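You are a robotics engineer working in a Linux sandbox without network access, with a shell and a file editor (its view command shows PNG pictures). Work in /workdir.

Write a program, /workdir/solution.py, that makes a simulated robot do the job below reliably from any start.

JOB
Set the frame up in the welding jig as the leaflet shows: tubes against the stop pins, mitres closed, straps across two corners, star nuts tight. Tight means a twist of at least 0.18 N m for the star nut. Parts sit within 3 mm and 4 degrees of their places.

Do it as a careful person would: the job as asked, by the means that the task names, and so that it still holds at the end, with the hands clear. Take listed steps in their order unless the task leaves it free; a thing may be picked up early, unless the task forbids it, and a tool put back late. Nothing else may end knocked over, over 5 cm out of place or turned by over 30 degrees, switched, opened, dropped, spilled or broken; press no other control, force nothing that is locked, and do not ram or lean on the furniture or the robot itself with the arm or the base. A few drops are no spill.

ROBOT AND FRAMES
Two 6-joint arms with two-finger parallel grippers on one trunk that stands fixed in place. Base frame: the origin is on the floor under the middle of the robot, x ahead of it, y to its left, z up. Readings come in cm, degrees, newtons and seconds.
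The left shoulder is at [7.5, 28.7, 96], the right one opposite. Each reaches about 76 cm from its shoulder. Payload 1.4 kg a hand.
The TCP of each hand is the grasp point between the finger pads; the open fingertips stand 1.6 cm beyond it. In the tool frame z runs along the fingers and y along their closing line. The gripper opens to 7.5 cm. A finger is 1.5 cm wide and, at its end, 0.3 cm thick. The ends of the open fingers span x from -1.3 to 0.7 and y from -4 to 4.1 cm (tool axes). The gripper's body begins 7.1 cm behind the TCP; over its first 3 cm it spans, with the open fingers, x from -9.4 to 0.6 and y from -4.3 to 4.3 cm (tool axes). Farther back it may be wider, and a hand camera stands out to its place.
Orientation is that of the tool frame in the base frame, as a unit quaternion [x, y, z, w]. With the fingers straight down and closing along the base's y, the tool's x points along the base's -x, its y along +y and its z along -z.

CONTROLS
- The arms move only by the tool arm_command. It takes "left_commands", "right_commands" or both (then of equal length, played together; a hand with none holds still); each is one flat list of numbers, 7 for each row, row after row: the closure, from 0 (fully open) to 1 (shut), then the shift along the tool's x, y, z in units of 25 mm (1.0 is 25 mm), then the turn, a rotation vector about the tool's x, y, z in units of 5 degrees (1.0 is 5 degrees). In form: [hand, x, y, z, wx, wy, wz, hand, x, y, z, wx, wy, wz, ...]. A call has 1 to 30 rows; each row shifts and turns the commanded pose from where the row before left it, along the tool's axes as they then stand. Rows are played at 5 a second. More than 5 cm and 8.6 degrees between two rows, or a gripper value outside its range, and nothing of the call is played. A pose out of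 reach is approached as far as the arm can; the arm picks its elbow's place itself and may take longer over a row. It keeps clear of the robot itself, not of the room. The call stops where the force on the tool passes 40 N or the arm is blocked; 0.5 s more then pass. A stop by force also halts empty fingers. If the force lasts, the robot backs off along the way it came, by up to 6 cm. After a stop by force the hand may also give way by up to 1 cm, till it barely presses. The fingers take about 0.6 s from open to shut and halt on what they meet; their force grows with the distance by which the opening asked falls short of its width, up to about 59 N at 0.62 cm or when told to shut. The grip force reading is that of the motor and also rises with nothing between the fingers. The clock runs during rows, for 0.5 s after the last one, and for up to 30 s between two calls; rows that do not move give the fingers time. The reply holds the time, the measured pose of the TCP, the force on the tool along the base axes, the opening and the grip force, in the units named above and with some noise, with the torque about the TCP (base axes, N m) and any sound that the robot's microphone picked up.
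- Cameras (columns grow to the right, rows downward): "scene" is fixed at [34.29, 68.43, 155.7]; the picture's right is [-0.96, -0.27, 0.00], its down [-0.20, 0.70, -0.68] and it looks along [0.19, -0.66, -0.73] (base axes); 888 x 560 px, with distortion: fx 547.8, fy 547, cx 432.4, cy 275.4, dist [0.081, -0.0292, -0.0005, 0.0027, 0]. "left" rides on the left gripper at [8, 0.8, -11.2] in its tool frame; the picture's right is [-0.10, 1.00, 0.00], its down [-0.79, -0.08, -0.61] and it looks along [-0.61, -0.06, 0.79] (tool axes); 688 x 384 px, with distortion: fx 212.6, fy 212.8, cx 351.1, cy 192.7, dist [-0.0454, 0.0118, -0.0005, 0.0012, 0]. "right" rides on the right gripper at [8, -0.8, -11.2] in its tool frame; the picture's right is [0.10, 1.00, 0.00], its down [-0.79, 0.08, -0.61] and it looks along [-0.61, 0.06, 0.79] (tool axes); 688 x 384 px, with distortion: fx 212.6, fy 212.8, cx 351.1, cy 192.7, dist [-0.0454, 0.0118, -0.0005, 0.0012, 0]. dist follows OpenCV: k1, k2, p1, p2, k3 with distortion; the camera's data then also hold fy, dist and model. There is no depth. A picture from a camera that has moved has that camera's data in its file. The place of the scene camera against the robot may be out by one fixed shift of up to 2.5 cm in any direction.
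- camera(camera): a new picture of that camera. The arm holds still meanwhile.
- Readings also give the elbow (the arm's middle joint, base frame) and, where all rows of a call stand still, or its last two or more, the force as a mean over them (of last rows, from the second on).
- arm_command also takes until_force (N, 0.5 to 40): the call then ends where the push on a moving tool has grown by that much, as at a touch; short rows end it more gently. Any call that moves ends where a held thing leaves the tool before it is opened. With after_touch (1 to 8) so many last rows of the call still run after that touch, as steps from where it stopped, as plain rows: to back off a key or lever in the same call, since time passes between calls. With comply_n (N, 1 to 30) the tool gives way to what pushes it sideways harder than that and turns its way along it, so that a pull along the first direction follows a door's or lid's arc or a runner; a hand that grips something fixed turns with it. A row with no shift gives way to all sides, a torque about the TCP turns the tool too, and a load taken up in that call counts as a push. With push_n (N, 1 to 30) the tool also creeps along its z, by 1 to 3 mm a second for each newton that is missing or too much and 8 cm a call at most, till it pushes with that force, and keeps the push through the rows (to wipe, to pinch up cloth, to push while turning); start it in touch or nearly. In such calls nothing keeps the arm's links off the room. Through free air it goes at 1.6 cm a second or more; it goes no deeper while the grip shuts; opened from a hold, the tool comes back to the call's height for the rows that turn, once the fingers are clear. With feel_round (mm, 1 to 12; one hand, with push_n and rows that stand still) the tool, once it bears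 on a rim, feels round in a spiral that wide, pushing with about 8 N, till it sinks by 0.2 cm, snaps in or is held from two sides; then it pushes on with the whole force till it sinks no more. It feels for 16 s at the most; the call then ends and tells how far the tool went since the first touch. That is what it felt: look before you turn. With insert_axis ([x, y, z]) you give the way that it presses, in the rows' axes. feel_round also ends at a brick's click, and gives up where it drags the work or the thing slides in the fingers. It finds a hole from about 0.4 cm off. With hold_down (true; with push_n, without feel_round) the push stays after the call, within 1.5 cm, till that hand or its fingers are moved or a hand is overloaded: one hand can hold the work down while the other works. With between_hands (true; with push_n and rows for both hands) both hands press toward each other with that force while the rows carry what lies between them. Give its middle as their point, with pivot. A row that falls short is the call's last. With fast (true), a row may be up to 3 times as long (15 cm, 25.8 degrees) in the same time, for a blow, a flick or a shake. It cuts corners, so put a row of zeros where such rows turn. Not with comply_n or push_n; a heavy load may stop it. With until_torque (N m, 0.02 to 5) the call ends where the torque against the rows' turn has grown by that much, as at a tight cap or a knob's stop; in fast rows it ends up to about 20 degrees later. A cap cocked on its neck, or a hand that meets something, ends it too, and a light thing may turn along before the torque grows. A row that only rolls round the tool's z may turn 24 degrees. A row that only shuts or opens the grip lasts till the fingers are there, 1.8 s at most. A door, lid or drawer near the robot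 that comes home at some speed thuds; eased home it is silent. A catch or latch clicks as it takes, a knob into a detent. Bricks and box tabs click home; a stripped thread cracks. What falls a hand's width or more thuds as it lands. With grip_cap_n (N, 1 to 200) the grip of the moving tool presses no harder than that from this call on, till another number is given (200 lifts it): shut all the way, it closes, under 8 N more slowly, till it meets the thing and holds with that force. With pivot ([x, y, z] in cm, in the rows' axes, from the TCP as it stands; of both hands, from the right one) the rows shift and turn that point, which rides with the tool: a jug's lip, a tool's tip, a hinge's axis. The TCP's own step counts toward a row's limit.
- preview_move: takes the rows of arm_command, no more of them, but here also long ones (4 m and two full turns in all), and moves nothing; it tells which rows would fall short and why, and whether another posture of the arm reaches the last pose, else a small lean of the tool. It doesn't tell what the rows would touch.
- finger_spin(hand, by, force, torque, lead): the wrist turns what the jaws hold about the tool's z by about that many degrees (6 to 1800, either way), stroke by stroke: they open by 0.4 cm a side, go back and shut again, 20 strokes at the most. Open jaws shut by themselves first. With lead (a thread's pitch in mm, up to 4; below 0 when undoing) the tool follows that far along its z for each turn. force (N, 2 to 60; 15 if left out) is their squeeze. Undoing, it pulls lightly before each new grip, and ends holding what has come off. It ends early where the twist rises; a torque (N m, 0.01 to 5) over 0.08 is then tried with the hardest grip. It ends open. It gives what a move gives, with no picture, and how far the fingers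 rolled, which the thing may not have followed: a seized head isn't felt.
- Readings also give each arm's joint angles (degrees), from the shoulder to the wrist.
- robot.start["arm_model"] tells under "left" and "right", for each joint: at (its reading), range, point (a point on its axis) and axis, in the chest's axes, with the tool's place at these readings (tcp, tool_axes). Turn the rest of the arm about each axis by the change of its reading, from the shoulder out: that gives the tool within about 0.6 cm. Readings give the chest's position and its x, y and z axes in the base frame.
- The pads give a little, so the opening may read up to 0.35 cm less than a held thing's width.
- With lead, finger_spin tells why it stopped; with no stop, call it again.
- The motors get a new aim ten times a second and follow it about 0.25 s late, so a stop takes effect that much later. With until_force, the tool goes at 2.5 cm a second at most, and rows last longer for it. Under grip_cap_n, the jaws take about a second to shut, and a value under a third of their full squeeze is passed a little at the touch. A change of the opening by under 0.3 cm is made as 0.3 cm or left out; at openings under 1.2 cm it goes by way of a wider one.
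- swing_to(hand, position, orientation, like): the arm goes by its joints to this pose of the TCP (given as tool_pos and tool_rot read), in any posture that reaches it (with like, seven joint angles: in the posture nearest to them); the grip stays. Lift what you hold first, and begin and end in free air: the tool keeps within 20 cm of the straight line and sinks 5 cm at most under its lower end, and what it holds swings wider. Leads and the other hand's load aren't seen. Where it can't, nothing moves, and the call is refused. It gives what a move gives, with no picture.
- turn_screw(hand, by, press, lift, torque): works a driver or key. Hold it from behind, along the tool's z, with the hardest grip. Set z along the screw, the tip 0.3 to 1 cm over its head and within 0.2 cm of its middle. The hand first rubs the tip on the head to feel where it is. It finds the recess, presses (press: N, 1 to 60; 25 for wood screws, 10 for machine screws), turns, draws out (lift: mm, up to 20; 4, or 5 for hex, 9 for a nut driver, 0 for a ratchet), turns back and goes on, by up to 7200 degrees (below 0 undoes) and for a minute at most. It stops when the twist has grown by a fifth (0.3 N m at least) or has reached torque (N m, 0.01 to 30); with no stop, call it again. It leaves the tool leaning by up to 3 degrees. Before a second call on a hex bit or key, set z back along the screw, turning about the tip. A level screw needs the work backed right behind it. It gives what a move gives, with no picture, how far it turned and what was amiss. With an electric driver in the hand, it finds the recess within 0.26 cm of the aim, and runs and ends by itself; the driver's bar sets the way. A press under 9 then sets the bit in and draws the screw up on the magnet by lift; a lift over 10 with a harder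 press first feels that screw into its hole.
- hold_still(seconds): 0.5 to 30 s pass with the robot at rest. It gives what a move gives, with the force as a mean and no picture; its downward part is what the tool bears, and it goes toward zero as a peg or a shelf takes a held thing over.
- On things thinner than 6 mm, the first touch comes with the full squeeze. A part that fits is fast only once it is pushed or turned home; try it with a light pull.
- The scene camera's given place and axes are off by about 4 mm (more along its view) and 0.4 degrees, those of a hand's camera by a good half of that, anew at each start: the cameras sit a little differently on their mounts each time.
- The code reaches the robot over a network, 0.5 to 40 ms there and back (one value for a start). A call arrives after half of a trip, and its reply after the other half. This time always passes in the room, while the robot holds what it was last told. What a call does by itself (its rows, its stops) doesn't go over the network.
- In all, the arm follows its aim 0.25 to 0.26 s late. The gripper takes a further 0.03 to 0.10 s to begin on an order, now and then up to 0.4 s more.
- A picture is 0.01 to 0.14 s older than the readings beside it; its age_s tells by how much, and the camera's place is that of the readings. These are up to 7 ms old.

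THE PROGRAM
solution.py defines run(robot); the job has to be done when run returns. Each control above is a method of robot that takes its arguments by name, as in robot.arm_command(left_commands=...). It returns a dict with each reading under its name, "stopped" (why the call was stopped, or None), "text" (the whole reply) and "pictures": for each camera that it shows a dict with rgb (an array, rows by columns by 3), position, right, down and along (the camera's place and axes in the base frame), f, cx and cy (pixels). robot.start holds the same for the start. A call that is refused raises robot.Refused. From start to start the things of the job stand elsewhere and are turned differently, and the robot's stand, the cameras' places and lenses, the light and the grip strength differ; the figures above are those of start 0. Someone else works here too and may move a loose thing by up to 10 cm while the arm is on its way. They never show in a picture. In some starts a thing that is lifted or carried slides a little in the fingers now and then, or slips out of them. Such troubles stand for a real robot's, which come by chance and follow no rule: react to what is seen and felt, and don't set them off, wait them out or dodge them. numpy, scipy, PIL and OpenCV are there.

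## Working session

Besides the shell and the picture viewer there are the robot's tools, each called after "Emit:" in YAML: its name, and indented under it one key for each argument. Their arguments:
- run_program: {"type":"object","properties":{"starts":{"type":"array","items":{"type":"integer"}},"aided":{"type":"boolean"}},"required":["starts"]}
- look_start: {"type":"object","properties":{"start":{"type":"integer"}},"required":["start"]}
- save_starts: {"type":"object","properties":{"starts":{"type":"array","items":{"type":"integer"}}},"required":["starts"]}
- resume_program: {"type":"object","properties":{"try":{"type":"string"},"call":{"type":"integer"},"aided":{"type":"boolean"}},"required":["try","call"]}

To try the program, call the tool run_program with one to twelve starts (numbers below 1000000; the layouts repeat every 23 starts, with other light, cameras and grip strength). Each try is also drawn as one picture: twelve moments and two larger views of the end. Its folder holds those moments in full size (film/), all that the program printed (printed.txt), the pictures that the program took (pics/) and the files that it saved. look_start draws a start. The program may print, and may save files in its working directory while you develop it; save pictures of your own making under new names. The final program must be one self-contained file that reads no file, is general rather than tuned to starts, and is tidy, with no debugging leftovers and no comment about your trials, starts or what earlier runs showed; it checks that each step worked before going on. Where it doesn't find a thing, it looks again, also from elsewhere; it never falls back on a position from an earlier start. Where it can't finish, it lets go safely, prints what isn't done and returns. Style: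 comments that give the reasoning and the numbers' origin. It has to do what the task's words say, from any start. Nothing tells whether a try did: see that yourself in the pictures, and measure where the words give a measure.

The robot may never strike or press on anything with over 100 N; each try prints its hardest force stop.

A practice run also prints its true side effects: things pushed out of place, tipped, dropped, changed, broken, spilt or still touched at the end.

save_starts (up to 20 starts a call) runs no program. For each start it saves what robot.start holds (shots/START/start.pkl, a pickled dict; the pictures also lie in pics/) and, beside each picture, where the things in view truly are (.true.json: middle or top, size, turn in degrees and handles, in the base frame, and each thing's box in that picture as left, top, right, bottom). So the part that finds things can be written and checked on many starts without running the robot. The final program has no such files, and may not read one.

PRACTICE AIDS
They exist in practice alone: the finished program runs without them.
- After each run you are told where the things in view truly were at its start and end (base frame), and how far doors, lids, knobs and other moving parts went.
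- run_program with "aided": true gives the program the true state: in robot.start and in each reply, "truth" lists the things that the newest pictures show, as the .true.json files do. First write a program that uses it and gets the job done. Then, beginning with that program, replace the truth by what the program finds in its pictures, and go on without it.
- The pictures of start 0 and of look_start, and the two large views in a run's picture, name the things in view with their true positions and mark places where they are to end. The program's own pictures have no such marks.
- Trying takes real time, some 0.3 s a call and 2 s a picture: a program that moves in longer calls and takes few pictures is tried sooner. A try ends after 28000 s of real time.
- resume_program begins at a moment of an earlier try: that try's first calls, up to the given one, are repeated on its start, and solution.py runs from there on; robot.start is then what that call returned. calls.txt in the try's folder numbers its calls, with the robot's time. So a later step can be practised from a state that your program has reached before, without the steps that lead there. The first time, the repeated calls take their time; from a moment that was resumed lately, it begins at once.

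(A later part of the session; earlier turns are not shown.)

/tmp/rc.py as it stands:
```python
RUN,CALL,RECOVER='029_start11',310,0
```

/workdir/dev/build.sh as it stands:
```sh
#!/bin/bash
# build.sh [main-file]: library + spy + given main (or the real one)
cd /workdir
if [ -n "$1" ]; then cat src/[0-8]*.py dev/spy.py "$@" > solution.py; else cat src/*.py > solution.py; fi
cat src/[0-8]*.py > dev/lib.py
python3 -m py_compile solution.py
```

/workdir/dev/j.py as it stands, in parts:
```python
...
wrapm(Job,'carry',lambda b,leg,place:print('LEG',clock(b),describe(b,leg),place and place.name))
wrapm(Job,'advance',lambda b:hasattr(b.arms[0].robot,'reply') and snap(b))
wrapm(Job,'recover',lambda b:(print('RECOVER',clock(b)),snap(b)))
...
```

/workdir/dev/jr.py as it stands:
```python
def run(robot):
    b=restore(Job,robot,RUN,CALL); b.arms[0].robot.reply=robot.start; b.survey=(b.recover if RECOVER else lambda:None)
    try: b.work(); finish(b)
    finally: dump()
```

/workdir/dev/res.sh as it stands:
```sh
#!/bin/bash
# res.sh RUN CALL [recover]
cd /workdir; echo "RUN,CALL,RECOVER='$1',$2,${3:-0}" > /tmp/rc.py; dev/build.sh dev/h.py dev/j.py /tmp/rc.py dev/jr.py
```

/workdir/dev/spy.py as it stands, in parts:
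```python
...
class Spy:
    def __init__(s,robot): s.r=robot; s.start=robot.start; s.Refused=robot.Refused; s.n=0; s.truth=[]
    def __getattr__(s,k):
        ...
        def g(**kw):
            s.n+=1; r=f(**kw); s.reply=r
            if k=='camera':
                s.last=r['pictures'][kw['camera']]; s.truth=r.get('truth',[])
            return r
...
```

Emit:
resume_program:
  try: "029_start11"
  call: 310
  aided: true

```text
start 11: the program crashed; ended at 519 s after 6 calls; force stops 0; side effects: none; picture: runs/033_start11/film.png
truly, at the start (base frame, cm): red stop pin middle [59.4, 9.4, 76.2], turned 171.0 degrees; red stop pin middle [62.9, 0.2, 76.2], turned -164.0 degrees; red stop pin middle [48.5, -5.7, 76.7], turned -90.0 degrees; red stop pin middle [58.2, -7.8, 76.2], turned -78.0 degrees; long mitred tube middle [59.6, 54.1, 75.0], turned 155.0 degrees; long mitred tube middle [45.4, 52.0, 75.0], turned -92.0 degrees; short mitred tube middle [30.9, 61.6, 75.0], turned 170.0 degrees; short mitred tube middle [35.6, 48.6, 75.0], turned -62.0 degrees; corner strap middle [30.0, 8.2, 74.5], turned 27.0 degrees; corner strap middle [40.9, 0.0, 74.5], turned -99.0 degrees; star nut middle [28.9, -6.3, 75.0], turned -148.0 degrees; star nut middle [42.0, -10.7, 75.0], turned 4.0 degrees; large gear wheel middle [42.5, -67.2, 74.8], turned -90.0 degrees; long gear shaft middle [51.5, -67.8, 78.3], turned -90.0 degrees
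truly, at the end (base frame, cm): red stop pin middle [38.5, 38.0, 76.8], turned -173.0 degrees; red stop pin middle [33.5, 33.0, 76.8], turned -103.0 degrees; red stop pin middle [43.5, 38.0, 76.8], turned -77.0 degrees; red stop pin middle [33.5, 18.0, 76.8], turned -108.0 degrees; long mitred tube middle [46.2, 25.6, 77.6], turned 90.0 degrees; long mitred tube middle [35.8, 25.4, 77.6], turned -90.0 degrees; short mitred tube middle [41.1, 15.2, 77.6], turned 0.0 degrees; short mitred tube middle [41.1, 35.7, 77.6], turned -179.0 degrees; corner strap middle [38.5, 32.9, 79.1], turned -135.0 degrees; corner strap middle [43.5, 18.0, 79.1], turned 45.0 degrees; star nut middle [42.0, -10.7, 75.0], turned 4.0 degrees; large gear wheel middle [42.5, -67.2, 74.8], turned -90.0 degrees; welding jig leaflet middle [79.0, 25.3, 87.3], turned -92.0 degrees; long gear shaft middle [51.5, -67.8, 78.3], turned -90.0 degrees; large gear wheel middle [42.5, -76.7, 74.8], turned -90.0 degrees; short gear shaft middle [51.5, -73.0, 77.5], turned -90.0 degrees
   review stop pin [ 2.48 12.49  3.8 ] [ 0.03  0.04 -0.    0.02  0.01  0.  ] 0.74 85
   review stop pin [-2.54 12.47  3.8 ] [ 0.03  0.04 -0.    0.   -0.05  0.  ] 0.76 89
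   review stop pin [-7.47  7.5   3.79] [ 0.01  0.13 -0.    0.03  0.01  0.  ] 0.61 48
   review stop pin [-7.54 -7.52  3.8 ] [ 0.06  0.02  0.01 -0.01  0.04  0.  ] 0.78 99
   review short tube [ 0.1  10.22  3.61] [-0.02  0.06  0.    0.03  0.02  0.44] 0.79 77
   review long tube [-5.23 -0.05  3.61] [ 0.03  0.05  0.   -0.14 -0.07  0.09] 0.88 136
   review long tube [ 5.18 -0.01  3.61] [ 0.05  0.16  0.02 -0.02 -0.26  0.38] 0.67 205
   review short tube [  0.08 -10.34   3.6 ] [ 0.03  0.02  0.03 -0.04  0.11  0.05] 0.81 86
   review strap [-2.54  7.49  5.11] [-0.01 -0.02  0.01  0.06 -0.08  0.3 ] 0.85 103
   review strap [ 2.46 -7.54  5.11] [-0.    0.04  0.01 -0.08 -0.07  0.01] 0.76 118
Traceback (most recent call last):
  File "solution.py", line 1916, in run
    try: b.work(); finish(b)
         ~~~~~~^^
  File "solution.py", line 1782, in work
    if not self.advance():
           ~~~~~~~~~~~~^^
  File "solution.py", line 1895, in g
    r=f(self,*a,**k)
  File "solution.py", line 1754, in advance
    self.carry(*self.plan(places))
    ~~~~~~~~~~^^^^^^^^^^^^^^^^^^^^
  File "solution.py", line 1894, in g
    if before: before(self,*a,**k)
               ~~~~~~^^^^^^^^^^^^^
  File "solution.py", line 1900, in <lambda>
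    wrapm(Job,'carry',lambda b,leg,place:print('LEG',clock(b),describe(b,leg),place and place.name))
                                                     ~~~~~^^^
  File "solution.py", line 1899, in clock
    def clock(b): return f"[{b.arms[0].robot.n} {b.arms[0].robot.reply['clock']:.0f}s cpu{time.process_time():.0f}]"
                                                 ~~~~~~~~~~~~~~~~~~~~~^^^^^^^^^
KeyError: 'clock'
```

```bash
cd /workdir; cat runs/033_start11/printed.txt | cut -c1-200 | head -70
```

```text
   review stop pin [ 2.48 12.49  3.8 ] [ 0.03  0.04 -0.    0.02  0.01  0.  ] 0.74 85
   review stop pin [-2.54 12.47  3.8 ] [ 0.03  0.04 -0.    0.   -0.05  0.  ] 0.76 89
   review stop pin [-7.47  7.5   3.79] [ 0.01  0.13 -0.    0.03  0.01  0.  ] 0.61 48
   review stop pin [-7.54 -7.52  3.8 ] [ 0.06  0.02  0.01 -0.01  0.04  0.  ] 0.78 99
   review short tube [ 0.1  10.22  3.61] [-0.02  0.06  0.    0.03  0.02  0.44] 0.79 77
   review long tube [-5.23 -0.05  3.61] [ 0.03  0.05  0.   -0.14 -0.07  0.09] 0.88 136
   review long tube [ 5.18 -0.01  3.61] [ 0.05  0.16  0.02 -0.02 -0.26  0.38] 0.67 205
   review short tube [  0.08 -10.34   3.6 ] [ 0.03  0.02  0.03 -0.04  0.11  0.05] 0.81 86
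   review strap [-2.54  7.49  5.11] [-0.01 -0.02  0.01  0.06 -0.08  0.3 ] 0.85 103
   review strap [ 2.46 -7.54  5.11] [-0.    0.04  0.01 -0.08 -0.07  0.01] 0.76 118
Traceback (most recent call last):
  File "solution.py", line 1916, in run
    try: b.work(); finish(b)
         ~~~~~~^^
  File "solution.py", line 1782, in work
    if not self.advance():
           ~~~~~~~~~~~~^^
  File "solution.py", line 1895, in g
    r=f(self,*a,**k)
  File "solution.py", line 1754, in advance
    self.carry(*self.plan(places))
    ~~~~~~~~~~^^^^^^^^^^^^^^^^^^^^
  File "solution.py", line 1894, in g
    if before: before(self,*a,**k)
               ~~~~~~^^^^^^^^^^^^^
  File "solution.py", line 1900, in <lambda>
    wrapm(Job,'carry',lambda b,leg,place:print('LEG',clock(b),describe(b,leg),place and place.name))
                                                     ~~~~~^^^
  File "solution.py", line 1899, in clock
    def clock(b): return f"[{b.arms[0].robot.n} {b.arms[0].robot.reply['clock']:.0f}s cpu{time.process_time():.0f}]"
                                                 ~~~~~~~~~~~~~~~~~~~~~^^^^^^^^^
KeyError: 'clock'
```

```bash
cd /workdir; sed -i "s/s.n+=1; r=f(\*\*kw); s.reply=r/s.n+=1; r=f(**kw); s.reply=r; s.clock=r.get('clock',s.clock)/; s/s.n=0; s.truth=\[\]/s.n=0; s.truth=[]; s.clock=0; s.reply=None/" dev/spy.py; sed -i "s/robot.reply\['clock'\]/robot.clock/; s/lambda b:hasattr(b.arms\[0\].robot,'reply') and snap(b)/snap/" dev/j.py; dev/res.sh 029_start11 310
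```

```text
(no output)
```

Emit:
resume_program:
  try: "029_start11"
  call: 310
  aided: true

```text
start 11: the program ran to its end; ended at 1006 s after 178 calls; force stops 0; side effects: none; picture: runs/034_start11/film.png
truly, at the start (base frame, cm): red stop pin middle [59.4, 9.4, 76.2], turned 171.0 degrees; red stop pin middle [62.9, 0.2, 76.2], turned -164.0 degrees; red stop pin middle [48.5, -5.7, 76.7], turned -90.0 degrees; red stop pin middle [58.2, -7.8, 76.2], turned -78.0 degrees; long mitred tube middle [59.6, 54.1, 75.0], turned 155.0 degrees; long mitred tube middle [45.4, 52.0, 75.0], turned -92.0 degrees; short mitred tube middle [30.9, 61.6, 75.0], turned 170.0 degrees; short mitred tube middle [35.6, 48.6, 75.0], turned -62.0 degrees; corner strap middle [30.0, 8.2, 74.5], turned 27.0 degrees; corner strap middle [40.9, 0.0, 74.5], turned -99.0 degrees; star nut middle [28.9, -6.3, 75.0], turned -148.0 degrees; star nut middle [42.0, -10.7, 75.0], turned 4.0 degrees; large gear wheel middle [42.5, -67.2, 74.8], turned -90.0 degrees; long gear shaft middle [51.5, -67.8, 78.3], turned -90.0 degrees
truly, at the end (base frame, cm): red stop pin middle [38.5, 38.0, 76.8], turned -173.0 degrees; red stop pin middle [33.5, 33.0, 76.8], turned -103.0 degrees; red stop pin middle [43.5, 38.0, 76.8], turned -77.0 degrees; red stop pin middle [33.5, 18.0, 76.8], turned -108.0 degrees; long mitred tube middle [46.3, 25.6, 77.6], turned 90.0 degrees; long mitred tube middle [35.8, 25.4, 77.6], turned -90.0 degrees; short mitred tube middle [41.1, 15.2, 77.6], turned 0.0 degrees; short mitred tube middle [41.1, 35.7, 77.6], turned -179.0 degrees; corner strap middle [38.5, 32.9, 79.1], turned -135.0 degrees; corner strap middle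 [43.5, 18.0, 79.1], turned 45.0 degrees; star nut middle [38.5, 33.0, 80.6], turned -178.0 degrees; star nut middle [43.5, 18.0, 80.6], turned 170.0 degrees; large gear wheel middle [42.5, -67.2, 74.8], turned -90.0 degrees; long gear shaft middle [51.5, -67.8, 78.3], turned -90.0 degrees; large gear wheel middle [42.5, -76.7, 74.8], turned -90.0 degrees; short gear shaft middle [51.5, -73.0, 77.5], turned -90.0 degrees
t [-2.51  7.5   7.39] 0.77 0.59
   turned [ 0.01  0.14  0.15 -0.17 -0.16  0.44] [-0.01  0.02  0.03]
   turned [ 0.03  0.09 -0.01 -0.36  0.01  0.56] [0.05 0.02 0.  ]
   turned [-0.01  0.14  0.01  0.11  0.09  0.4 ] [ 0.16 -0.17  0.03]
   turned [-0.02  0.14  0.05  0.03 -0.04  0.34] [0.12 0.16 0.06]
   turned [-0.02  0.17  0.01  0.13  0.03  0.64] [0.06 0.02 0.06]
   turned [ 0.02  0.09  0.02  0.03 -0.11  0.44] [0.02 0.07 0.04]
   turned [-0.01  0.09  0.07 -0.09 -0.18  0.31] [-0.01  0.05  0.  ]
   turned [-0.02  0.23  0.05  0.02  0.17  1.12] [-0.03 -0.46  0.05]
   turned [-0.02  0.12 -0.04  0.06  0.14  0.49] [ 0.02 -0.19  0.  ]
   turned [-0.02  0.14 -0.07  0.03  0.02  0.74] [ 0.09 -0.26  0.  ]
   turned [ 0.03  0.04  0.08  0.12 -0.05  0.83] [0.07 0.03 0.03]
   turned [-0.04  0.2   0.1   0.03 -0.04  0.86] [ 0.1  -0.08 -0.02]
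    the left arm was stopped in row 25 (left hand): the torque grew by the amount asked; the commanded pose is now the measured one 150.47107421957116 0.012608931313250055
   resists 3 0.12 [-0.04 -0.03  0.01 -0.3  -0.22 -0.31]
   resists 5 0.25 [-0.01 -0.02 -0.   -0.3  -0.26 -0.51]
   resists 7 0.47 [ 0.02 -0.04  0.01 -0.28 -0.28 -0.87]
   nut [-2.5   7.5   6.68] 0.06 0.65
TIGHTEN [426 796s cpu4]
   stroke left 168.0 0.0
   nut [ 2.49 -7.48  7.41] 0.79 0.61
   turned [-0.02  0.15  0.06  0.32  0.07  0.29] [ 0.07  0.15 -0.01]
   turned [ 0.06  0.29 -0.11  0.56 -0.12  0.69] [ 0.06 -0.28  0.02]
   turned [0.01 0.25 0.02 0.35 0.1  0.63] [ 0.05 -0.03  0.07]
   turned [0.06 0.32 0.08 0.09 0.09 0.87] [-0.02 -0.27  0.05]
   turned [-0.    0.24  0.04  0.05 -0.05  0.3 ] [0.05 0.2  0.03]
   turned [ 0.02  0.18 -0.04 -0.06 -0.02  0.37] [ 0.08  0.27 -0.03]
   turned [-0.02  0.15  0.05  0.09  0.07  0.67] [-0.04 -0.01  0.06]
   turned [ 0.03  0.23  0.02  0.27 -0.06  0.61] [ 0.07 -0.33 -0.02]
   turned [0.07 0.32 0.03 0.28 0.03 0.77] [ 0.05 -0.22  0.03]
   turned [-0.    0.24  0.07  0.08  0.02  0.3 ] [0.04 0.01 0.01]
   turned [0.05 0.25 0.02 0.19 0.03 0.8 ] [-0.02 -0.29  0.03]
   turned [ 0.    0.21 -0.04  0.06  0.2   0.7 ] [-0.04 -0.5   0.03]
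    the left arm was stopped in row 24 (left hand): the torque grew by the amount asked; the commanded pose is now the measured one 147.55939362572315 0.032140758066325575
   resists 3 0.08 [-0.12  0.13 -0.01 -0.44 -0.1  -0.29]
   resists 5 0.37 [-0.07  0.12 -0.02 -0.36 -0.21 -0.55]
   resists 7 0.5 [-0.06  0.11 -0.01 -0.35 -0.16 -1.08]
   nut [ 2.48 -7.49  6.69] 0.07 0.57
END [488 1006s cpu4] troubles 0 undone []
```

```bash
cd /workdir; cat runs/034_start11/printed.txt | cut -c1-200 | sed -n 10,60p
```

```text
   review strap [ 2.46 -7.54  5.11] [-0.01  0.05  0.01 -0.08 -0.07  0.  ] 0.77 118
LEG [316 519s cpu1] L long tube p0 t0 [5.23 0.16 3.63] lean0 j36 r2.2 [5.25 0.   3.6 ] lean0 j35 r2.2 far tube
   sight long tube [-0.02 -0.05  0.    0.1   0.01 -0.17] 0.01 0.84 0.61 77
   at grip [-0.04  0.01  0.01  0.06  0.   -0.06]
   gripped [-0.01  0.06  0.04  0.04 -0.07  0.01] 1.98 51.7
   slide [-0.04  0.03  0.06  0.17 -0.22  0.36] [-0.05  0.05  0.    0.04  0.01  0.23] 0.64 31 [0. 0. 0. 0. 0. 0.]
   slide [-0.02  0.03  0.04  0.08  0.02 -0.1 ] [-0.03  0.06  0.    0.06  0.01 -0.12] 0.63 31 [0. 0. 0. 0. 0. 0.]
   sight long tube [-0.    0.06  0.01  0.07  0.01  0.09] 0.01 0.86 0.9 76
LEG [329 536s cpu2] L star nut p0 t0 [-12.18 -31.76   1.06] lean0 j33 r2.2 [-2.5   7.5   7.38] lean0 j44 r1.4 left star nut
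   sight star nut [ 0.09 -0.02 -0.01 -0.02  0.08 -0.77] -0.05 0.66 0.61 60
   at grip [ 0.07 -0.08  0.01 -0.02  0.08  0.16]
   gripped [ 0.04 -0.07 -0.01  0.01  0.11  0.05] 3.69 51.6
   lifted [-0.01  0.09 -0.28  0.12  0.05 -0.05]
   inspect [-0.05  0.    0.03  0.01  0.32 -0.07] 0.5 0.47 50 3.69
       true-belief [-0.07  0.01  0.1 ] tilt 0 vs 0
   inspect [-0.04  0.    0.05  0.01  0.47 -0.02] 0.63 0.59 50 3.69
       true-belief [-0.05  0.02  0.05] tilt 1 vs 0
   [343] above tip [-0.    0.08  1.37] rot [-0.11 -0.13  0.17] F [ 0.   0.1 -0.9] M [ 0.03 -0.01 -0.03] open 3.69 
   [344] peck tip [ 0.   -0.    0.05] rot [-0.13 -0.15  0.26] F [-0.4 -0.1 -0.8] M [0.05 0.02 0.  ] open 3.69 
   [345] seat tip [ 0.   -0.02 -0.06] rot [ 0.09 -0.23 -0.11] F [ 1.2  0.1 -0.5] M [-0.05  0.05  0.  ] open 3.69 
   sight star nut [ 0.09  0.02 -0.    0.    0.03 -0.09] -0.0 0.62 0.52 60
LEG [349 566s cpu2] L star nut p-10 t0 [  0.95 -36.21   1.08] lean10 j9 r1.4 [ 2.5  -7.5   7.38] lean10 j17 r1.4 right star nut
   sight star nut [ 0.13  0.13  0.01 -0.    0.02  0.92] 0.05 0.59 0.56 60
   at grip [-0.06 -0.03  0.08 -0.06  0.03  0.15]
   gripped [-0.11 -0.06  0.15 -0.    0.05  0.18] 3.63 52.3
   lifted [-0.28  0.06 -0.83  0.5   0.33 -0.23]
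   inspect [-0.07 -0.    0.02 -0.01  0.24 -0.02] 0.48 0.46 50 3.63
       true-belief [0.14 0.06 0.13] tilt 1 vs 1
   inspect [-0.01  0.01  0.02  0.01  0.13  0.  ] 0.47 0.44 51 3.63
       true-belief [-0.03 -0.04  0.06] tilt 0 vs 0
   [360] above tip [-0.04  0.02  1.23] rot [0.13 0.13 0.31] F [-2.2  0.1 -0.9] M [-0.02 -0.01  0.  ] open 3.63 
   [361] peck tip [-0.03 -0.02  0.1 ] rot [-0.03 -0.18 -0.03] F [-0.6 -0.1 -0.5] M [ 0.02 -0.01  0.  ] open 3.63 
   [362] seat tip [-0.   -0.07 -0.02] rot [-0.07 -0.14  0.05] F [ 1.2 -0.6  1.7] M [ 0.03 -0.01  0.01] open 3.63 
   sight star nut [-0.    0.01 -0.    0.02  0.04 -1.87] -0.0 0.64 0.56 60
TIGHTEN [366 595s cpu3]
   stroke left 168.0 0.0
   nut [-2.51  7.5   7.39] 0.77 0.59
   turned [ 0.01  0.14  0.15 -0.17 -0.16  0.44] [-0.01  0.02  0.03]
   turned [ 0.03  0.09 -0.01 -0.36  0.01  0.56] [0.05 0.02 0.  ]
   turned [-0.01  0.14  0.01  0.11  0.09  0.4 ] [ 0.16 -0.17  0.03]
   turned [-0.02  0.14  0.05  0.03 -0.04  0.34] [0.12 0.16 0.06]
   turned [-0.02  0.17  0.01  0.13  0.03  0.64] [0.06 0.02 0.06]
   turned [ 0.02  0.09  0.02  0.03 -0.11  0.44] [0.02 0.07 0.04]
   turned [-0.01  0.09  0.07 -0.09 -0.18  0.31] [-0.01  0.05  0.  ]
   turned [-0.02  0.23  0.05  0.02  0.17  1.12] [-0.03 -0.46  0.05]
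   turned [-0.02  0.12 -0.04  0.06  0.14  0.49] [ 0.02 -0.19  0.  ]
   turned [-0.02  0.14 -0.07  0.03  0.02  0.74] [ 0.09 -0.26  0.  ]
   turned [ 0.03  0.04  0.08  0.12 -0.05  0.83] [0.07 0.03 0.03]
   turned [-0.04  0.2   0.1   0.03 -0.04  0.86] [ 0.1  -0.08 -0.02]
    the left arm was stopped in row 25 (left hand): the torque grew by the amount asked; the commanded pose is now the measured one 150.47107421957116 0.012608931313250055
   resists 3 0.12 [-0.04 -0.03  0.01 -0.3  -0.22 -0.31]
```

```bash
cd /workdir; dev/build.sh dev/h.py dev/j.py
```

```text
(no output)
```

Emit:
run_program:
  starts: [0,1,2,6,8,17]
  aided: true

```text
start 0: the program ran to its end; ended at 4024 s after 1639 calls; force stops 0; side effects: wj stop on the floor; picture: runs/035_start0/film.png
truly, at the start (base frame, cm): red stop pin middle [66.7, -14.1, 76.2], turned -127.0 degrees; red stop pin middle [57.0, -28.5, 76.7], turned -88.0 degrees; red stop pin middle [57.2, -33.7, 76.7], turned -88.0 degrees; red stop pin middle [57.3, -38.9, 76.7], turned -88.0 degrees; long mitred tube middle [65.0, 29.0, 75.0], turned -100.0 degrees; long mitred tube middle [56.6, 32.1, 75.0], turned -87.0 degrees; short mitred tube middle [47.5, 34.6, 75.0], turned 63.0 degrees; short mitred tube middle [37.7, 22.4, 75.0], turned -64.0 degrees; corner strap middle [41.4, -21.3, 74.5], turned 174.0 degrees; corner strap middle [49.4, -19.0, 74.5], turned -93.0 degrees; star nut middle [37.6, -34.6, 75.0], turned 10.0 degrees; star nut middle [49.3, -28.7, 75.0], turned 119.0 degrees
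truly, at the end (base frame, cm): red stop pin middle [26.2, -83.9, 1.3], turned 180.0 degrees; red stop pin middle [43.5, 8.0, 76.8], turned -59.0 degrees; red stop pin middle [43.5, -7.0, 76.8], turned 106.0 degrees; red stop pin middle [48.5, 13.0, 76.8], turned -73.0 degrees; long mitred tube middle [65.0, 29.0, 75.0], turned -100.0 degrees; long mitred tube middle [56.6, 32.1, 75.0], turned -87.0 degrees; short mitred tube middle [47.5, 34.6, 75.0], turned 63.0 degrees; short mitred tube middle [37.7, 22.4, 75.0], turned -64.0 degrees; corner strap middle [41.4, -21.3, 74.5], turned 174.0 degrees; corner strap middle [49.4, -19.0, 74.5], turned -93.0 degrees; star nut middle [37.6, -34.6, 75.0], turned 10.0 degrees; star nut middle [49.3, -28.7, 75.0], turned 119.0 degrees; stop pin holder middle [57.1, -31.1, 75.2], turned -89.0 degrees
0.87 174
   review stop pin [-2.51 12.48  3.83] [ 0.01  0.05 -0.    0.04 -0.04  0.  ] 0.84 151
   picked out; missing ['stop pin'] [1573 3860s cpu226]
   review stop pin [-7.52 -7.5   3.83] [ 0.01 -0.01  0.01  0.02 -0.03 -0.  ] 0.9 102
   review stop pin [-7.52  7.47  3.83] [ 0.01 -0.01  0.    0.02  0.06 -0.  ] 0.79 98
   review stop pin [-2.51 12.52  3.83] [-0.01 -0.06  0.   -0.03  0.01  0.  ] 0.69 44
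   picked out; missing ['stop pin'] [1582 3883s cpu226]
   review stop pin [-7.51 -7.51  3.84] [-0.01  0.    0.01  0.   -0.04 -0.  ] 0.89 176
   review stop pin [-7.51  7.46  3.83] [-0.01  0.   -0.    0.05  0.1  -0.  ] 0.81 194
   review stop pin [-2.52 12.47  3.84] [-0.01  0.   -0.01 -0.04  0.06 -0.  ] 0.81 174
   picked out; missing ['stop pin'] [1591 3904s cpu227]
   review strap [ -9.62 -21.79   0.47] [-0.04 -0.   -0.    0.    0.03  0.12] 0.88 64
   review strap [ -1.61 -19.52   0.5 ] [ 0.01  0.01  0.01 -0.06  0.08 -0.46] 0.73 153
   review stop pin [-7.52 -7.51  3.85] [-0.01  0.01  0.01 -0.02 -0.05  0.  ] 0.87 174
   review stop pin [-7.51  7.46  3.82] [-0.01  0.    0.    0.    0.12 -0.  ] 0.8 193
   review stop pin [-2.53 12.47  3.83] [ 0.01  0.03 -0.01 -0.07 -0.02  0.  ] 0.79 194
   picked out; missing ['stop pin'] [1606 3940s cpu228]
   review pin holder [  6.02 -31.62   1.16] [ 0.01  0.06 -0.   -0.01  0.02  0.03] 0.8 209
   review long tube [ 5.59 31.64  1.08] [-0.11  0.02  0.   -0.04 -0.05  0.11] 0.94 164
   review short tube [-13.38  21.91   1.02] [ 0.03 -0.04 -0.   -0.04  0.02 -0.01] 0.91 132
   review short tube [-3.52 34.07  1.06] [-0.03 -0.    0.01  0.01 -0.02 -0.01] 0.91 108
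   review strap [ -9.67 -21.79   0.47] [ 0.02  0.01  0.02 -0.05  0.1  -0.02] 0.89 238
   review strap [ -1.6  -19.51   0.52] [-0.01  0.01  0.01 -0.05  0.05  0.3 ] 0.8 219
   review star nut [ -1.68 -29.25   1.08] [-0.04  0.03  0.   -0.02  0.02 -3.46] 0.65 120
   review star nut [-13.48 -35.11   1.07] [-0.05 -0.02 -0.    0.01 -0.02 -1.91] 0.61 120
   review stop pin [-7.53 -7.5   3.85] [ 0.    0.01  0.   -0.01 -0.03  0.  ] 0.89 148
   review stop pin [-7.52  7.46  3.83] [ 0.01 -0.01 -0.    0.04  0.15 -0.  ] 0.82 199
   review stop pin [-2.51 12.49  3.82] [-0.01 -0.01 -0.01  0.02  0.01 -0.  ] 0.77 194
   picked out; missing ['stop pin'] [1638 4017s cpu231]
Trouble: a stop pin was not found
END [1639 4024s cpu231] troubles 15 undone ['stop pin at (2.5, 12.5)', 'left tube', 'near tube', 'far tube', 'right tube', 'left strap', 'right strap', 'left star nut', 'right star nut']

start 1: the program crashed; ended at 203 s after 106 calls; force stops 0; side effects: wj stop is still touched; picture: runs/035_start1/film.png
truly, at the start (base frame, cm): red stop pin middle [55.7, -13.8, 75.2], turned -1.0 degrees; red stop pin middle [59.6, -24.7, 76.7], turned -89.0 degrees; red stop pin middle [59.7, -29.8, 76.7], turned -89.0 degrees; red stop pin middle [50.9, -40.3, 76.2], turned 140.0 degrees; long mitred tube middle [65.3, 36.1, 75.0], turned 82.0 degrees; long mitred tube middle [59.4, 36.8, 75.0], turned -94.0 degrees; short mitred tube middle [46.2, 49.3, 75.0], turned -7.0 degrees; short mitred tube middle [39.4, 25.3, 75.0], turned -178.0 degrees; corner strap middle [39.1, -12.5, 74.5], turned -115.0 degrees; corner strap middle [45.9, -20.5, 74.5], turned -85.0 degrees; star nut middle [35.2, -28.8, 75.0], turned 136.0 degrees; star nut middle [44.6, -29.7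, 75.0], turned 123.0 degrees; stop pin holder middle [59.7, -27.3, 75.2], turned -89.0 degrees
truly, at the end (base frame, cm): red stop pin middle [55.7, -13.8, 75.2], turned -1.0 degrees; red stop pin middle [59.6, -24.7, 76.7], turned -89.0 degrees; red stop pin middle [43.4, 13.0, 77.4], turned -28.0 degrees; red stop pin middle [43.5, -2.0, 76.8], turned 80.0 degrees; long mitred tube middle [65.3, 36.1, 75.0], turned 82.0 degrees; long mitred tube middle [59.4, 36.8, 75.0], turned -94.0 degrees; short mitred tube middle [46.2, 49.3, 75.0], turned -7.0 degrees; short mitred tube middle [39.4, 25.3, 75.0], turned -178.0 degrees; corner strap middle [39.1, -12.5, 74.5], turned -115.0 degrees; corner strap middle [45.9, -20.5, 74.5], turned -85.0 degrees; star nut middle [35.2, -28.8, 75.0], turned 136.0 degrees; star nut middle [44.6, -29.7, 75.0], turned 123.0 degrees; welding jig leaflet middle [82.4, -2.8, 87.3], turned -80.0 degrees; stop pin holder middle [59.7, -27.3, 75.2], turned -89.0 degrees
 196s cpu26]
Trouble: there is no spot to put the stop pin down
RECOVER [105 196s cpu26]
Trouble: there is no spot to put the stop pin down
RECOVER [105 196s cpu27]
Trouble: there is no spot to put the stop pin down
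Traceback (most recent call last):
  File "solution.py", line 918, in send
    reply = self.note(self.robot.arm_command(
                      ~~~~~~~~~~~~~~~~~~~~~~^
  File "solution.py", line 1801, in g
    s.n+=1; r=f(**kw); s.reply=r; s.clock=r.get('clock',s.clock)
              ~^^^^^^
Refused: row 1 steps farther than a row can; nothing moved

During handling of the above exception, another exception occurred:

Traceback (most recent call last):
  File "solution.py", line 1911, in run
    try: b.work(); finish(b)
         ~~~~~~^^
  File "solution.py", line 1789, in work
    self.park()
    ~~~~~~~~~^^
  File "solution.py", line 1187, in park
    self.travel(self.busy, self.waiting(self.busy))
    ~~~~~~~~~~~^^^^^^^^^^^^^^^^^^^^^^^^^^^^^^^^^^^^
  File "solution.py", line 1221, in travel
    arm.sweep(start, end, q, opening=opening)
    ~~~~~~~~~^^^^^^^^^^^^^^^^^^^^^^^^^^^^^^^^
  File "solution.py", line 957, in sweep
    self.follow(np.stack([np.interp(at, rows, joint) for joint in path.T], -1), opening)
    ~~~~~~~~~~~^^^^^^^^^^^^^^^^^^^^^^^^^^^^^^^^^^^^^^^^^^^^^^^^^^^^^^^^^^^^^^^^^^^^^^^^^
  File "solution.py", line 1821, in _spy_follow
    q0=self.q; r=_follow(self,path,*a,**k); miss=self.q-path[-1]
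                 ~~~~~~~^^^^^^^^^^^^^^^^^^
  File "solution.py", line 941, in follow
    self.send(np.clip(aims, JOINT_LOW + 0.3, JOINT_HIGH - 0.3), openings, **options)
    ~~~~~~~~~^^^^^^^^^^^^^^^^^^^^^^^^^^^^^^^^^^^^^^^^^^^^^^^^^^^^^^^^^^^^^^^^^^^^^^^
  File "solution.py", line 922, in send
    raise Trouble(f"the {self.side} arm refused a move: {refusal}")
<run_path>.Trouble: the right arm refused a move: row 1 steps farther than a row can; nothing moved

start 2: the program ran to its end; ended at 1477 s after 704 calls; force stops 0; side effects: none; picture: runs/035_start2/film.png
truly, at the start (base frame, cm): red stop pin middle [62.2, -0.5, 76.2], turned 4.0 degrees; red stop pin middle [59.8, -14.5, 75.2], turned 85.0 degrees; red stop pin middle [56.1, -24.8, 76.2], turned 24.0 degrees; red stop pin middle [48.8, -33.1, 76.2], turned -124.0 degrees; long mitred tube middle [60.5, 48.5, 75.0], turned -62.0 degrees; long mitred tube middle [50.6, 48.9, 75.0], turned 96.0 degrees; short mitred tube middle [39.6, 53.3, 75.0], turned -117.0 degrees; short mitred tube middle [44.9, 33.1, 75.0], turned 3.0 degrees; corner strap middle [38.0, -5.7, 74.5], turned 94.0 degrees; corner strap middle [45.2, -10.5, 74.5], turned -97.0 degrees; star nut middle [37.4, -24.6, 75.0], turned -89.0 degrees; star nut middle [35.4, -14.9, 75.0], turned -140.0 degrees; stop pin holder middle [52.6, -11.0, 75.2], turned -93.0 degrees
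truly, at the end (base frame, cm): red stop pin middle [48.5, 28.0, 76.8], turned 17.0 degrees; red stop pin middle [43.5, 28.0, 76.8], turned -51.0 degrees; red stop pin middle [38.5, 23.0, 76.8], turned 8.0 degrees; red stop pin middle [38.5, 8.0, 76.8], turned 175.0 degrees; long mitred tube middle [51.3, 15.5, 77.6], turned 90.0 degrees; long mitred tube middle [40.8, 15.5, 77.6], turned -90.0 degrees; short mitred tube middle [46.1, 25.8, 77.6], turned -180.0 degrees; short mitred tube middle [45.9, 5.3, 77.6], turned 0.0 degrees; corner strap middle [43.4, 23.0, 79.1], turned -135.0 degrees; corner strap middle [48.5, 8.0, 79.1], turned -135.0 degrees; star nut middle [48.5, 8.0, 80.6], turned -85.0 degrees; star nut middle [43.5, 23.0, 80.6], turned 37.0 degrees; large gear wheel middle [47.5, -77.2, 74.8], turned -90.0 degrees
 0.  ] 0.76 100
   review stop pin [ 2.52 12.48  3.81] [ 0.01  0.01 -0.01  0.    0.17 -0.  ] 0.62 141
   review stop pin [-2.45 12.46  3.79] [-0.02  0.07 -0.01 -0.01 -0.01  0.  ] 0.71 98
   review short tube [ 0.06 10.23  3.64] [-0.03  0.02 -0.01  0.    0.08 -0.06] 0.84 117
   review long tube [-5.25 -0.1   3.66] [-0.02 -0.01  0.01 -0.1   0.02 -0.03] 0.71 134
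   review long tube [ 5.32 -0.09  3.6 ] [-0.03 -0.04  0.01 -0.02 -0.09 -0.08] 0.94 151
   review strap [-2.55  7.52  5.13] [-0.01 -0.01 -0.01 -0.05  0.01  0.06] 0.71 88
   review star nut [-2.51  7.51  7.33] [-0.12  0.04 -0.03  0.01  0.01  3.09] 0.42 167
   review star nut [ 2.6  -7.43  7.37] [-0.04 -0.11 -0.    0.06  0.04  2.48] 0.65 60
   picked out; missing [] [627 1246s cpu65]
TIGHTEN [627 1246s cpu65]
   stroke left 168.0 0.0
   nut [-2.51  7.5   6.63] 0.01 0.64
    the left arm was stopped in row 3 (left hand): the torque grew by the amount asked; the commanded pose is now the measured one 2.3280769312857785 0
   resists 3 0.13 [-0.02 -0.06 -0.01 -0.16  0.22 -0.32]
   resists 5 0.34 [-0.03 -0.06 -0.03 -0.16  0.25 -0.42]
   resists 7 0.53 [-0.06 -0.05 -0.02 -0.17  0.23 -0.92]
   nut [-2.52  7.51  6.61] -0.01 0.65
TIGHTEN [639 1263s cpu66]
   stroke left 168.0 0.0
   nut [ 2.5  -7.5   7.47] 0.85 0.56
   turned [-0.09 -0.15  0.43 -0.47  0.3   0.55] [-0.1   0.26  0.  ]
   turned [-0.    0.16 -0.22  0.01  0.34  0.79] [ 0.02 -0.1   0.02]
   turned [-0.    0.15 -0.11  0.12  0.3   0.84] [ 0.01 -0.21  0.01]
   turned [-0.01  0.12  0.18 -0.12  0.11  0.54] [-0.01  0.06  0.04]
   turned [-0.03  0.11 -0.14 -0.11  0.15  0.41] [0.17 0.15 0.  ]
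   turned [ 0.03  0.17 -0.14  0.11  0.32  1.09] [-0.09 -0.43  0.02]
   turned [ 0.03  0.16 -0.14  0.2   0.25  1.03] [-0.28 -0.56  0.  ]
   turned [-0.01  0.14 -0.03 -0.02  0.1   0.61] [0.02 0.02 0.03]
   turned [ 0.04  0.17 -0.08 -0.12  0.32  1.06] [-0.09 -0.26  0.04]
   turned [-0.    0.1   0.04  0.01  0.19  0.79] [-0.05 -0.21  0.03]
   turned [0.02 0.19 0.03 0.07 0.28 0.69] [-0.13 -0.45  0.02]
   turned [-0.06  0.02  0.06 -0.32  0.42  0.3 ] [0.26 0.39 0.06]
    the left arm was stopped in row 27 (left hand): the torque grew by the amount asked; the commanded pose is now the measured one 163.03013961884432 0.08947246397445353
   resists 3 0.08 [-0.15 -0.03 -0.   -0.53  0.26 -0.38]
   resists 5 0.31 [-0.07 -0.07  0.03 -0.61  0.12 -0.68]
   resists 7 0.52 [-0.08 -0.07  0.04 -0.62  0.07 -2.53]
   nut [ 2.5  -7.51  6.8 ] 0.18 0.55
END [704 1477s cpu67] troubles 4 undone []

start 6: the program ran to its end; ended at 764 s after 309 calls; force stops 0; side effects: none; picture: runs/035_start6/film.png
truly, at the start (base frame, cm): red stop pin middle [59.5, 3.7, 75.2], turned -117.0 degrees; red stop pin middle [61.5, -0.1, 75.2], turned 83.0 degrees; red stop pin middle [65.2, -0.4, 76.2], turned -84.0 degrees; red stop pin middle [63.0, -8.8, 76.2], turned 169.0 degrees; long mitred tube middle [56.8, 51.0, 75.0], turned -101.0 degrees; long mitred tube middle [49.4, 53.4, 75.0], turned -86.0 degrees; short mitred tube middle [38.6, 56.3, 75.0], turned 25.0 degrees; short mitred tube middle [40.8, 43.2, 75.0], turned 138.0 degrees; corner strap middle [38.0, -8.1, 74.5], turned -118.0 degrees; corner strap middle [47.7, -3.4, 74.5], turned -86.0 degrees; star nut middle [32.8, -18.5, 75.0], turned -44.0 degrees; star nut middle [41.1, -16.7, 75.0], turned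 -98.0 degrees; large gear wheel middle [47.5, -72.2, 74.8], turned -90.0 degrees
truly, at the end (base frame, cm): red stop pin middle [39.9, 25.8, 77.9], turned 116.0 degrees; red stop pin middle [38.5, 28.0, 76.8], turned -36.0 degrees; red stop pin middle [73.5, 7.5, 75.3], turned -7.0 degrees; red stop pin middle [38.5, 13.0, 76.8], turned 153.0 degrees; long mitred tube middle [56.8, 51.0, 75.0], turned -101.0 degrees; long mitred tube middle [49.4, 53.4, 75.0], turned -86.0 degrees; short mitred tube middle [38.6, 56.3, 75.0], turned 25.0 degrees; short mitred tube middle [40.8, 43.2, 75.0], turned 138.0 degrees; corner strap middle [38.0, -8.1, 74.5], turned -118.0 degrees; corner strap middle [47.7, -3.4, 74.5], turned -86.0 degrees; star nut middle [32.8, -18.5, 75.0], turned -44.0 degrees; star nut middle [41.1, -16.7, 75.0], turned -98.0 degrees; large gear wheel middle [47.5, -72.2, 74.8], turned -90.0 degrees; long gear shaft middle [56.5, -72.8, 78.3], turned -90.0 degrees
 0.01 -0.    0.05  0.05 -0.  ] 0.79 101
   picked out; missing [] [227 549s cpu77]
Trouble: no way was found to bring a stop pin to its place
RECOVER [227 549s cpu81]
   review short tube [-5.16 22.69  1.  ] [ 0.   -0.01  0.    0.04 -0.    0.01] 0.95 100
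   review stop pin [-7.55  7.54  3.79] [-0.    0.01  0.    0.05  0.   -0.  ] 0.72 51
   picked out; missing [] [238 580s cpu81]
Trouble: no way was found to bring a stop pin to its place
RECOVER [238 580s cpu86]
   review stop pin [-7.56  7.55  3.79] [ 0.04 -0.01 -0.01 -0.17  0.09  0.  ] 0.78 133
   picked out; missing [] [247 602s cpu86]
Trouble: no way was found to bring a stop pin to its place
RECOVER [247 602s cpu90]
   review stop pin [-7.52  7.54  3.78] [-0.02 -0.02  0.   -0.03  0.07 -0.  ] 0.81 102
   picked out; missing [] [258 634s cpu91]
Trouble: no way was found to bring a stop pin to its place
RECOVER [258 634s cpu95]
   review short tube [-5.16 22.69  1.01] [-0.03 -0.01  0.    0.    0.03  0.07] 0.93 66
   review stop pin [-7.54  7.52  3.79] [ 0.01  0.01 -0.   -0.09  0.08  0.  ] 0.84 104
   picked out; missing [] [270 672s cpu96]
Trouble: no way was found to bring a stop pin to its place
RECOVER [270 672s cpu100]
   review short tube [-5.19 22.68  1.01] [ 0.01  0.02 -0.01  0.06  0.11 -0.11] 0.93 90
   review stop pin [-7.53  7.53  3.78] [-0.02 -0.01 -0.   -0.01  0.03 -0.  ] 0.78 52
   picked out; missing [] [279 689s cpu101]
Trouble: no way was found to bring a stop pin to its place
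RECOVER [279 689s cpu105]
   review short tube [-5.18 22.7   1.  ] [-0.    0.01  0.   -0.04  0.01 -0.  ] 0.93 77
   picked out; missing [] [288 705s cpu106]
Trouble: no way was found to bring a stop pin to its place
RECOVER [288 705s cpu110]
   review stop pin [-7.55  7.52  3.78] [ 0.    0.    0.   -0.01  0.05 -0.  ] 0.82 52
   picked out; missing [] [298 730s cpu111]
Trouble: no way was found to bring a stop pin to its place
RECOVER [298 730s cpu115]
   review long tube [10.81 30.6   1.02] [ 0.   -0.08  0.   -0.04 -0.01 -0.13] 0.95 124
   review short tube [-5.18 22.7   1.  ] [ 0.   -0.02  0.   -0.03  0.01  0.1 ] 0.92 71
   review stop pin [-7.55  7.52  3.78] [ 0.01 -0.   -0.   -0.05  0.02  0.  ] 0.85 51
   picked out; missing [] [308 753s cpu116]
Trouble: no way was found to bring a stop pin to its place
END [309 764s cpu120] troubles 15 undone ['stop pin at (2.5, 12.5)', 'stop pin at (-2.5, 12.5)', 'left tube', 'near tube', 'far tube', 'right tube', 'left strap', 'right strap', 'left star nut', 'right star nut']

start 8: the program ran to its end; ended at 3552 s after 1437 calls; force stops 0; side effects: wj stop on the floor; picture: runs/035_start8/film.png
truly, at the start (base frame, cm): red stop pin middle [53.4, -12.8, 75.2], turned 174.0 degrees; red stop pin middle [52.3, -17.8, 75.2], turned -65.0 degrees; red stop pin middle [69.4, -27.1, 76.2], turned -146.0 degrees; red stop pin middle [65.8, -37.8, 76.2], turned 124.0 degrees; long mitred tube middle [63.1, 32.3, 75.0], turned -93.0 degrees; long mitred tube middle [57.6, 38.2, 75.0], turned -95.0 degrees; short mitred tube middle [42.4, 50.5, 75.0], turned -107.0 degrees; short mitred tube middle [40.5, 23.5, 75.0], turned -164.0 degrees; corner strap middle [37.5, -13.3, 74.5], turned -31.0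 degrees; corner strap middle [47.9, -13.4, 74.5], turned -85.0 degrees; star nut middle [40.3, -22.0, 75.0], turned 78.0 degrees; star nut middle [51.5, -29.3, 75.0], turned 121.0 degrees
truly, at the end (base frame, cm): red stop pin middle [26.0, -17.7, 1.3], turned -30.0 degrees; red stop pin middle [48.5, 18.0, 76.8], turned 51.0 degrees; red stop pin middle [43.5, -2.0, 76.8], turned -146.0 degrees; red stop pin middle [43.5, 13.0, 76.8], turned 156.0 degrees; long mitred tube middle [63.1, 32.3, 75.0], turned -93.0 degrees; long mitred tube middle [57.6, 38.2, 75.0], turned -95.0 degrees; short mitred tube middle [42.4, 50.5, 75.0], turned -107.0 degrees; short mitred tube middle [40.5, 23.5, 75.0], turned -164.0 degrees; corner strap middle [37.5, -13.3, 74.5], turned -31.0 degrees; corner strap middle [47.9, -13.4, 74.5], turned -85.0 degrees; star nut middle [40.3, -22.0, 75.0], turned 78.0 degrees; star nut middle [51.5, -29.3, 75.0], turned 121.0 degrees
81 182
   review stop pin [-2.46 12.47  3.76] [-0.05 -0.01  0.   -0.01  0.05 -0.  ] 0.89 101
   picked out; missing ['stop pin'] [1374 3380s cpu212]
   review stop pin [-7.5   7.43  3.84] [-0.    0.02  0.    0.04  0.03 -0.  ] 0.86 102
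   review stop pin [-7.47 -7.48  3.83] [-0.03 -0.02  0.01  0.03 -0.05 -0.  ] 0.87 50
   review stop pin [-2.5  12.45  3.76] [ 0.    0.02  0.01  0.02  0.07 -0.  ] 0.79 101
   picked out; missing ['stop pin'] [1383 3410s cpu213]
   review stop pin [-7.5   7.45  3.84] [-0.    0.01  0.    0.04  0.01 -0.  ] 0.89 199
   review stop pin [-7.5  -7.5   3.84] [-0.   -0.    0.02  0.08 -0.11 -0.  ] 0.87 100
   review stop pin [-2.5  12.47  3.77] [ 0.01  0.01 -0.   -0.06  0.11 -0.  ] 0.73 205
   picked out; missing ['stop pin'] [1392 3438s cpu213]
   review short tube [-10.53  18.03   1.03] [ 0.01  0.01  0.    0.03 -0.01 -0.02] 0.95 162
   review strap [ -3.17 -18.94   0.51] [ 0.01  0.01  0.   -0.    0.03 -0.01] 0.75 55
   review strap [-13.49 -18.86   0.48] [-0.    0.01  0.   -0.03  0.02  0.05] 0.86 114
   review stop pin [-7.5   7.46  3.84] [ 0.    0.   -0.    0.    0.02 -0.  ] 0.89 198
   review stop pin [-7.5  -7.51  3.86] [ 0.02  0.01 -0.    0.03 -0.11 -0.  ] 0.81 200
   review stop pin [-2.49 12.48  3.76] [ 0.01 -0.03 -0.01 -0.11  0.04  0.  ] 0.71 195
   picked out; missing ['stop pin'] [1407 3476s cpu215]
   review long tube [ 6.56 32.65  1.08] [ 0.    0.08 -0.    0.01 -0.02  0.05] 0.97 176
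   review short tube [-10.52  18.03   1.03] [-0.01 -0.01  0.    0.04 -0.   -0.01] 0.95 216
   review short tube [-8.63 45.03  1.05] [ 0.01  0.04  0.   -0.07  0.02 -0.09] 0.82 108
   review strap [ -3.15 -18.92   0.51] [-0.    0.01  0.    0.    0.02  0.1 ] 0.8 165
   review strap [-13.49 -18.84   0.49] [-0.01  0.01 -0.   -0.01  0.06 -0.01] 0.88 242
   review star nut [-10.79 -27.48   1.11] [ 0.04  0.04 -0.01 -0.04  0.03  1.45] 0.7 180
   review star nut [  0.42 -34.78   1.11] [ 0.02  0.1   0.   -0.01  0.01  0.93] 0.71 120
   review stop pin [-7.5   7.46  3.84] [ 0.   -0.   -0.   -0.01  0.03  0.  ] 0.9 199
   review stop pin [-7.49 -7.5   3.86] [ 0.    0.   -0.    0.02 -0.08 -0.  ] 0.81 200
   review stop pin [-2.49 12.46  3.76] [ 0.02  0.01 -0.01 -0.1  -0.17  0.  ] 0.66 199
   picked out; missing ['stop pin'] [1436 3544s cpu221]
Trouble: a stop pin was not found
END [1437 3552s cpu221] troubles 15 undone ['stop pin at (2.5, 12.5)', 'left tube', 'near tube', 'far tube', 'right tube', 'left strap', 'right strap', 'left star nut', 'right star nut']

start 17: the program ran to its end; ended at 945 s after 458 calls; force stops 0; side effects: none; picture: runs/035_start17/film.png
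truly, at the start (base frame, cm): red stop pin middle [64.8, -3.4, 76.2], turned -36.0 degrees; red stop pin middle [59.2, 2.1, 76.2], turned 3.0 degrees; red stop pin middle [60.7, -19.3, 76.2], turned -20.0 degrees; red stop pin middle [49.7, -24.8, 76.2], turned -131.0 degrees; long mitred tube middle [62.8, 55.6, 75.0], turned -147.0 degrees; long mitred tube middle [48.9, 49.0, 75.0], turned -87.0 degrees; short mitred tube middle [38.9, 60.7, 75.0], turned -112.0 degrees; short mitred tube middle [39.0, 42.5, 75.0], turned -6.0 degrees; corner strap middle [39.1, -0.6, 74.5], turned -36.0 degrees; corner strap middle [47.1, 1.9, 74.5], turned -81.0 degrees; star nut middle [34.1, -11.6, 75.0], turned -164.0 degrees; star nut middle [42.7, -8.6, 75.0], turned -104.0 degrees; large gear wheel middle [47.5, -72.2, 74.8], turned -90.0 degrees
truly, at the end (base frame, cm): red stop pin middle [43.5, 33.0, 76.8], turned -9.0 degrees; red stop pin middle [48.5, 33.0, 76.8], turned 34.0 degrees; red stop pin middle [38.5, 28.0, 76.8], turned 118.0 degrees; red stop pin middle [38.5, 13.0, 76.8], turned 168.0 degrees; long mitred tube middle [62.8, 55.6, 75.0], turned -147.0 degrees; long mitred tube middle [40.7, 20.5, 77.6], turned -90.0 degrees; short mitred tube middle [46.0, 30.8, 77.6], turned -180.0 degrees; short mitred tube middle [39.0, 42.5, 75.0], turned -6.0 degrees; corner strap middle [39.1, -0.6, 74.5], turned -36.0 degrees; corner strap middle [47.1, 1.9, 74.5], turned -81.0 degrees; star nut middle [34.1, -11.6, 75.0], turned -164.0 degrees; star nut middle [42.7, -8.6, 75.0], turned -104.0 degrees; large gear wheel middle [47.5, -72.2, 74.8], turned -90.0 degrees; long gear shaft middle [56.5, -72.8, 78.3], turned -90.0 degrees
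rouble: no way was found to bring a long tube to its place
RECOVER [394 794s cpu72]
   review strap [ -6.89 -21.11   0.51] [ 0.01 -0.01 -0.   -0.07  0.01  0.86] 0.8 64
   review strap [  1.04 -18.58   0.47] [-0.01 -0.02 -0.    0.03  0.    0.22] 0.82 127
   review stop pin [-2.5  12.54  3.8 ] [ 0.02 -0.03 -0.    0.   -0.01 -0.  ] 0.77 28
   review stop pin [-7.51  7.46  3.81] [-0.01  0.03  0.    0.05 -0.03 -0.  ] 0.8 37
   picked out; missing [] [404 816s cpu72]
Trouble: no way was found to bring a long tube to its place
RECOVER [404 816s cpu74]
   review stop pin [-7.49 -7.5   3.82] [ 0.04 -0.   -0.    0.03 -0.02 -0.  ] 0.76 38
   picked out; missing [] [414 838s cpu75]
Trouble: no way was found to bring a long tube to its place
RECOVER [414 838s cpu77]
   review stop pin [-7.44 -7.5   3.82] [-0.02  0.03  0.   -0.    0.03 -0.  ] 0.89 36
   review stop pin [ 2.49 12.53  3.8 ] [ 0.02  0.03 -0.   -0.03  0.05  0.  ] 0.83 37
   review stop pin [-2.48 12.51  3.8 ] [-0.03  0.04  0.   -0.03  0.13  0.  ] 0.73 37
   review long tube [24.51  5.12  0.98] [-0.01  1.17 -0.   -0.01  0.01  0.02] 0.37 203
   picked out; missing [] [424 859s cpu78]
Trouble: no way was found to bring a long tube to its place
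RECOVER [424 859s cpu80]
   review stop pin [ 2.51 12.56  3.8 ] [-0.01 -0.    0.02 -0.04  0.17  0.  ] 0.8 141
   review stop pin [-2.51 12.55  3.8 ] [ 0.02 -0.    0.01 -0.02  0.14  0.  ] 0.79 94
   review short tube [ 0.02 10.31  3.66] [ 0.02  0.02  0.02  0.03  0.11 -0.02] 0.82 143
   picked out; missing [] [435 888s cpu80]
Trouble: no way was found to bring a long tube to its place
RECOVER [435 888s cpu82]
   review stop pin [ 2.49 12.56  3.81] [ 0.02 -0.02  0.01 -0.09  0.13  0.  ] 0.81 100
   review stop pin [-2.49 12.55  3.81] [ 0.01 -0.02  0.   -0.04  0.07  0.  ] 0.78 89
   review short tube [ 0.04 10.32  3.68] [ 0.01 -0.02  0.01  0.02  0.04 -0.05] 0.82 106
   picked out; missing [] [446 915s cpu83]
Trouble: no way was found to bring a long tube to its place
RECOVER [446 915s cpu85]
   review stop pin [ 2.51 12.54  3.82] [-0.02 -0.01 -0.    0.05  0.15 -0.  ] 0.72 113
   review stop pin [-2.48 12.52  3.81] [-0.01 -0.02  0.   -0.03  0.06  0.  ] 0.79 40
   review short tube [ 0.05 10.3   3.69] [-0.02 -0.01 -0.   -0.01 -0.06  0.17] 0.85 138
   picked out; missing [] [456 935s cpu86]
Trouble: no way was found to bring a long tube to its place
END [458 945s cpu87] troubles 15 undone ['far tube', 'right tube', 'left strap', 'right strap', 'left star nut', 'right star nut']
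```

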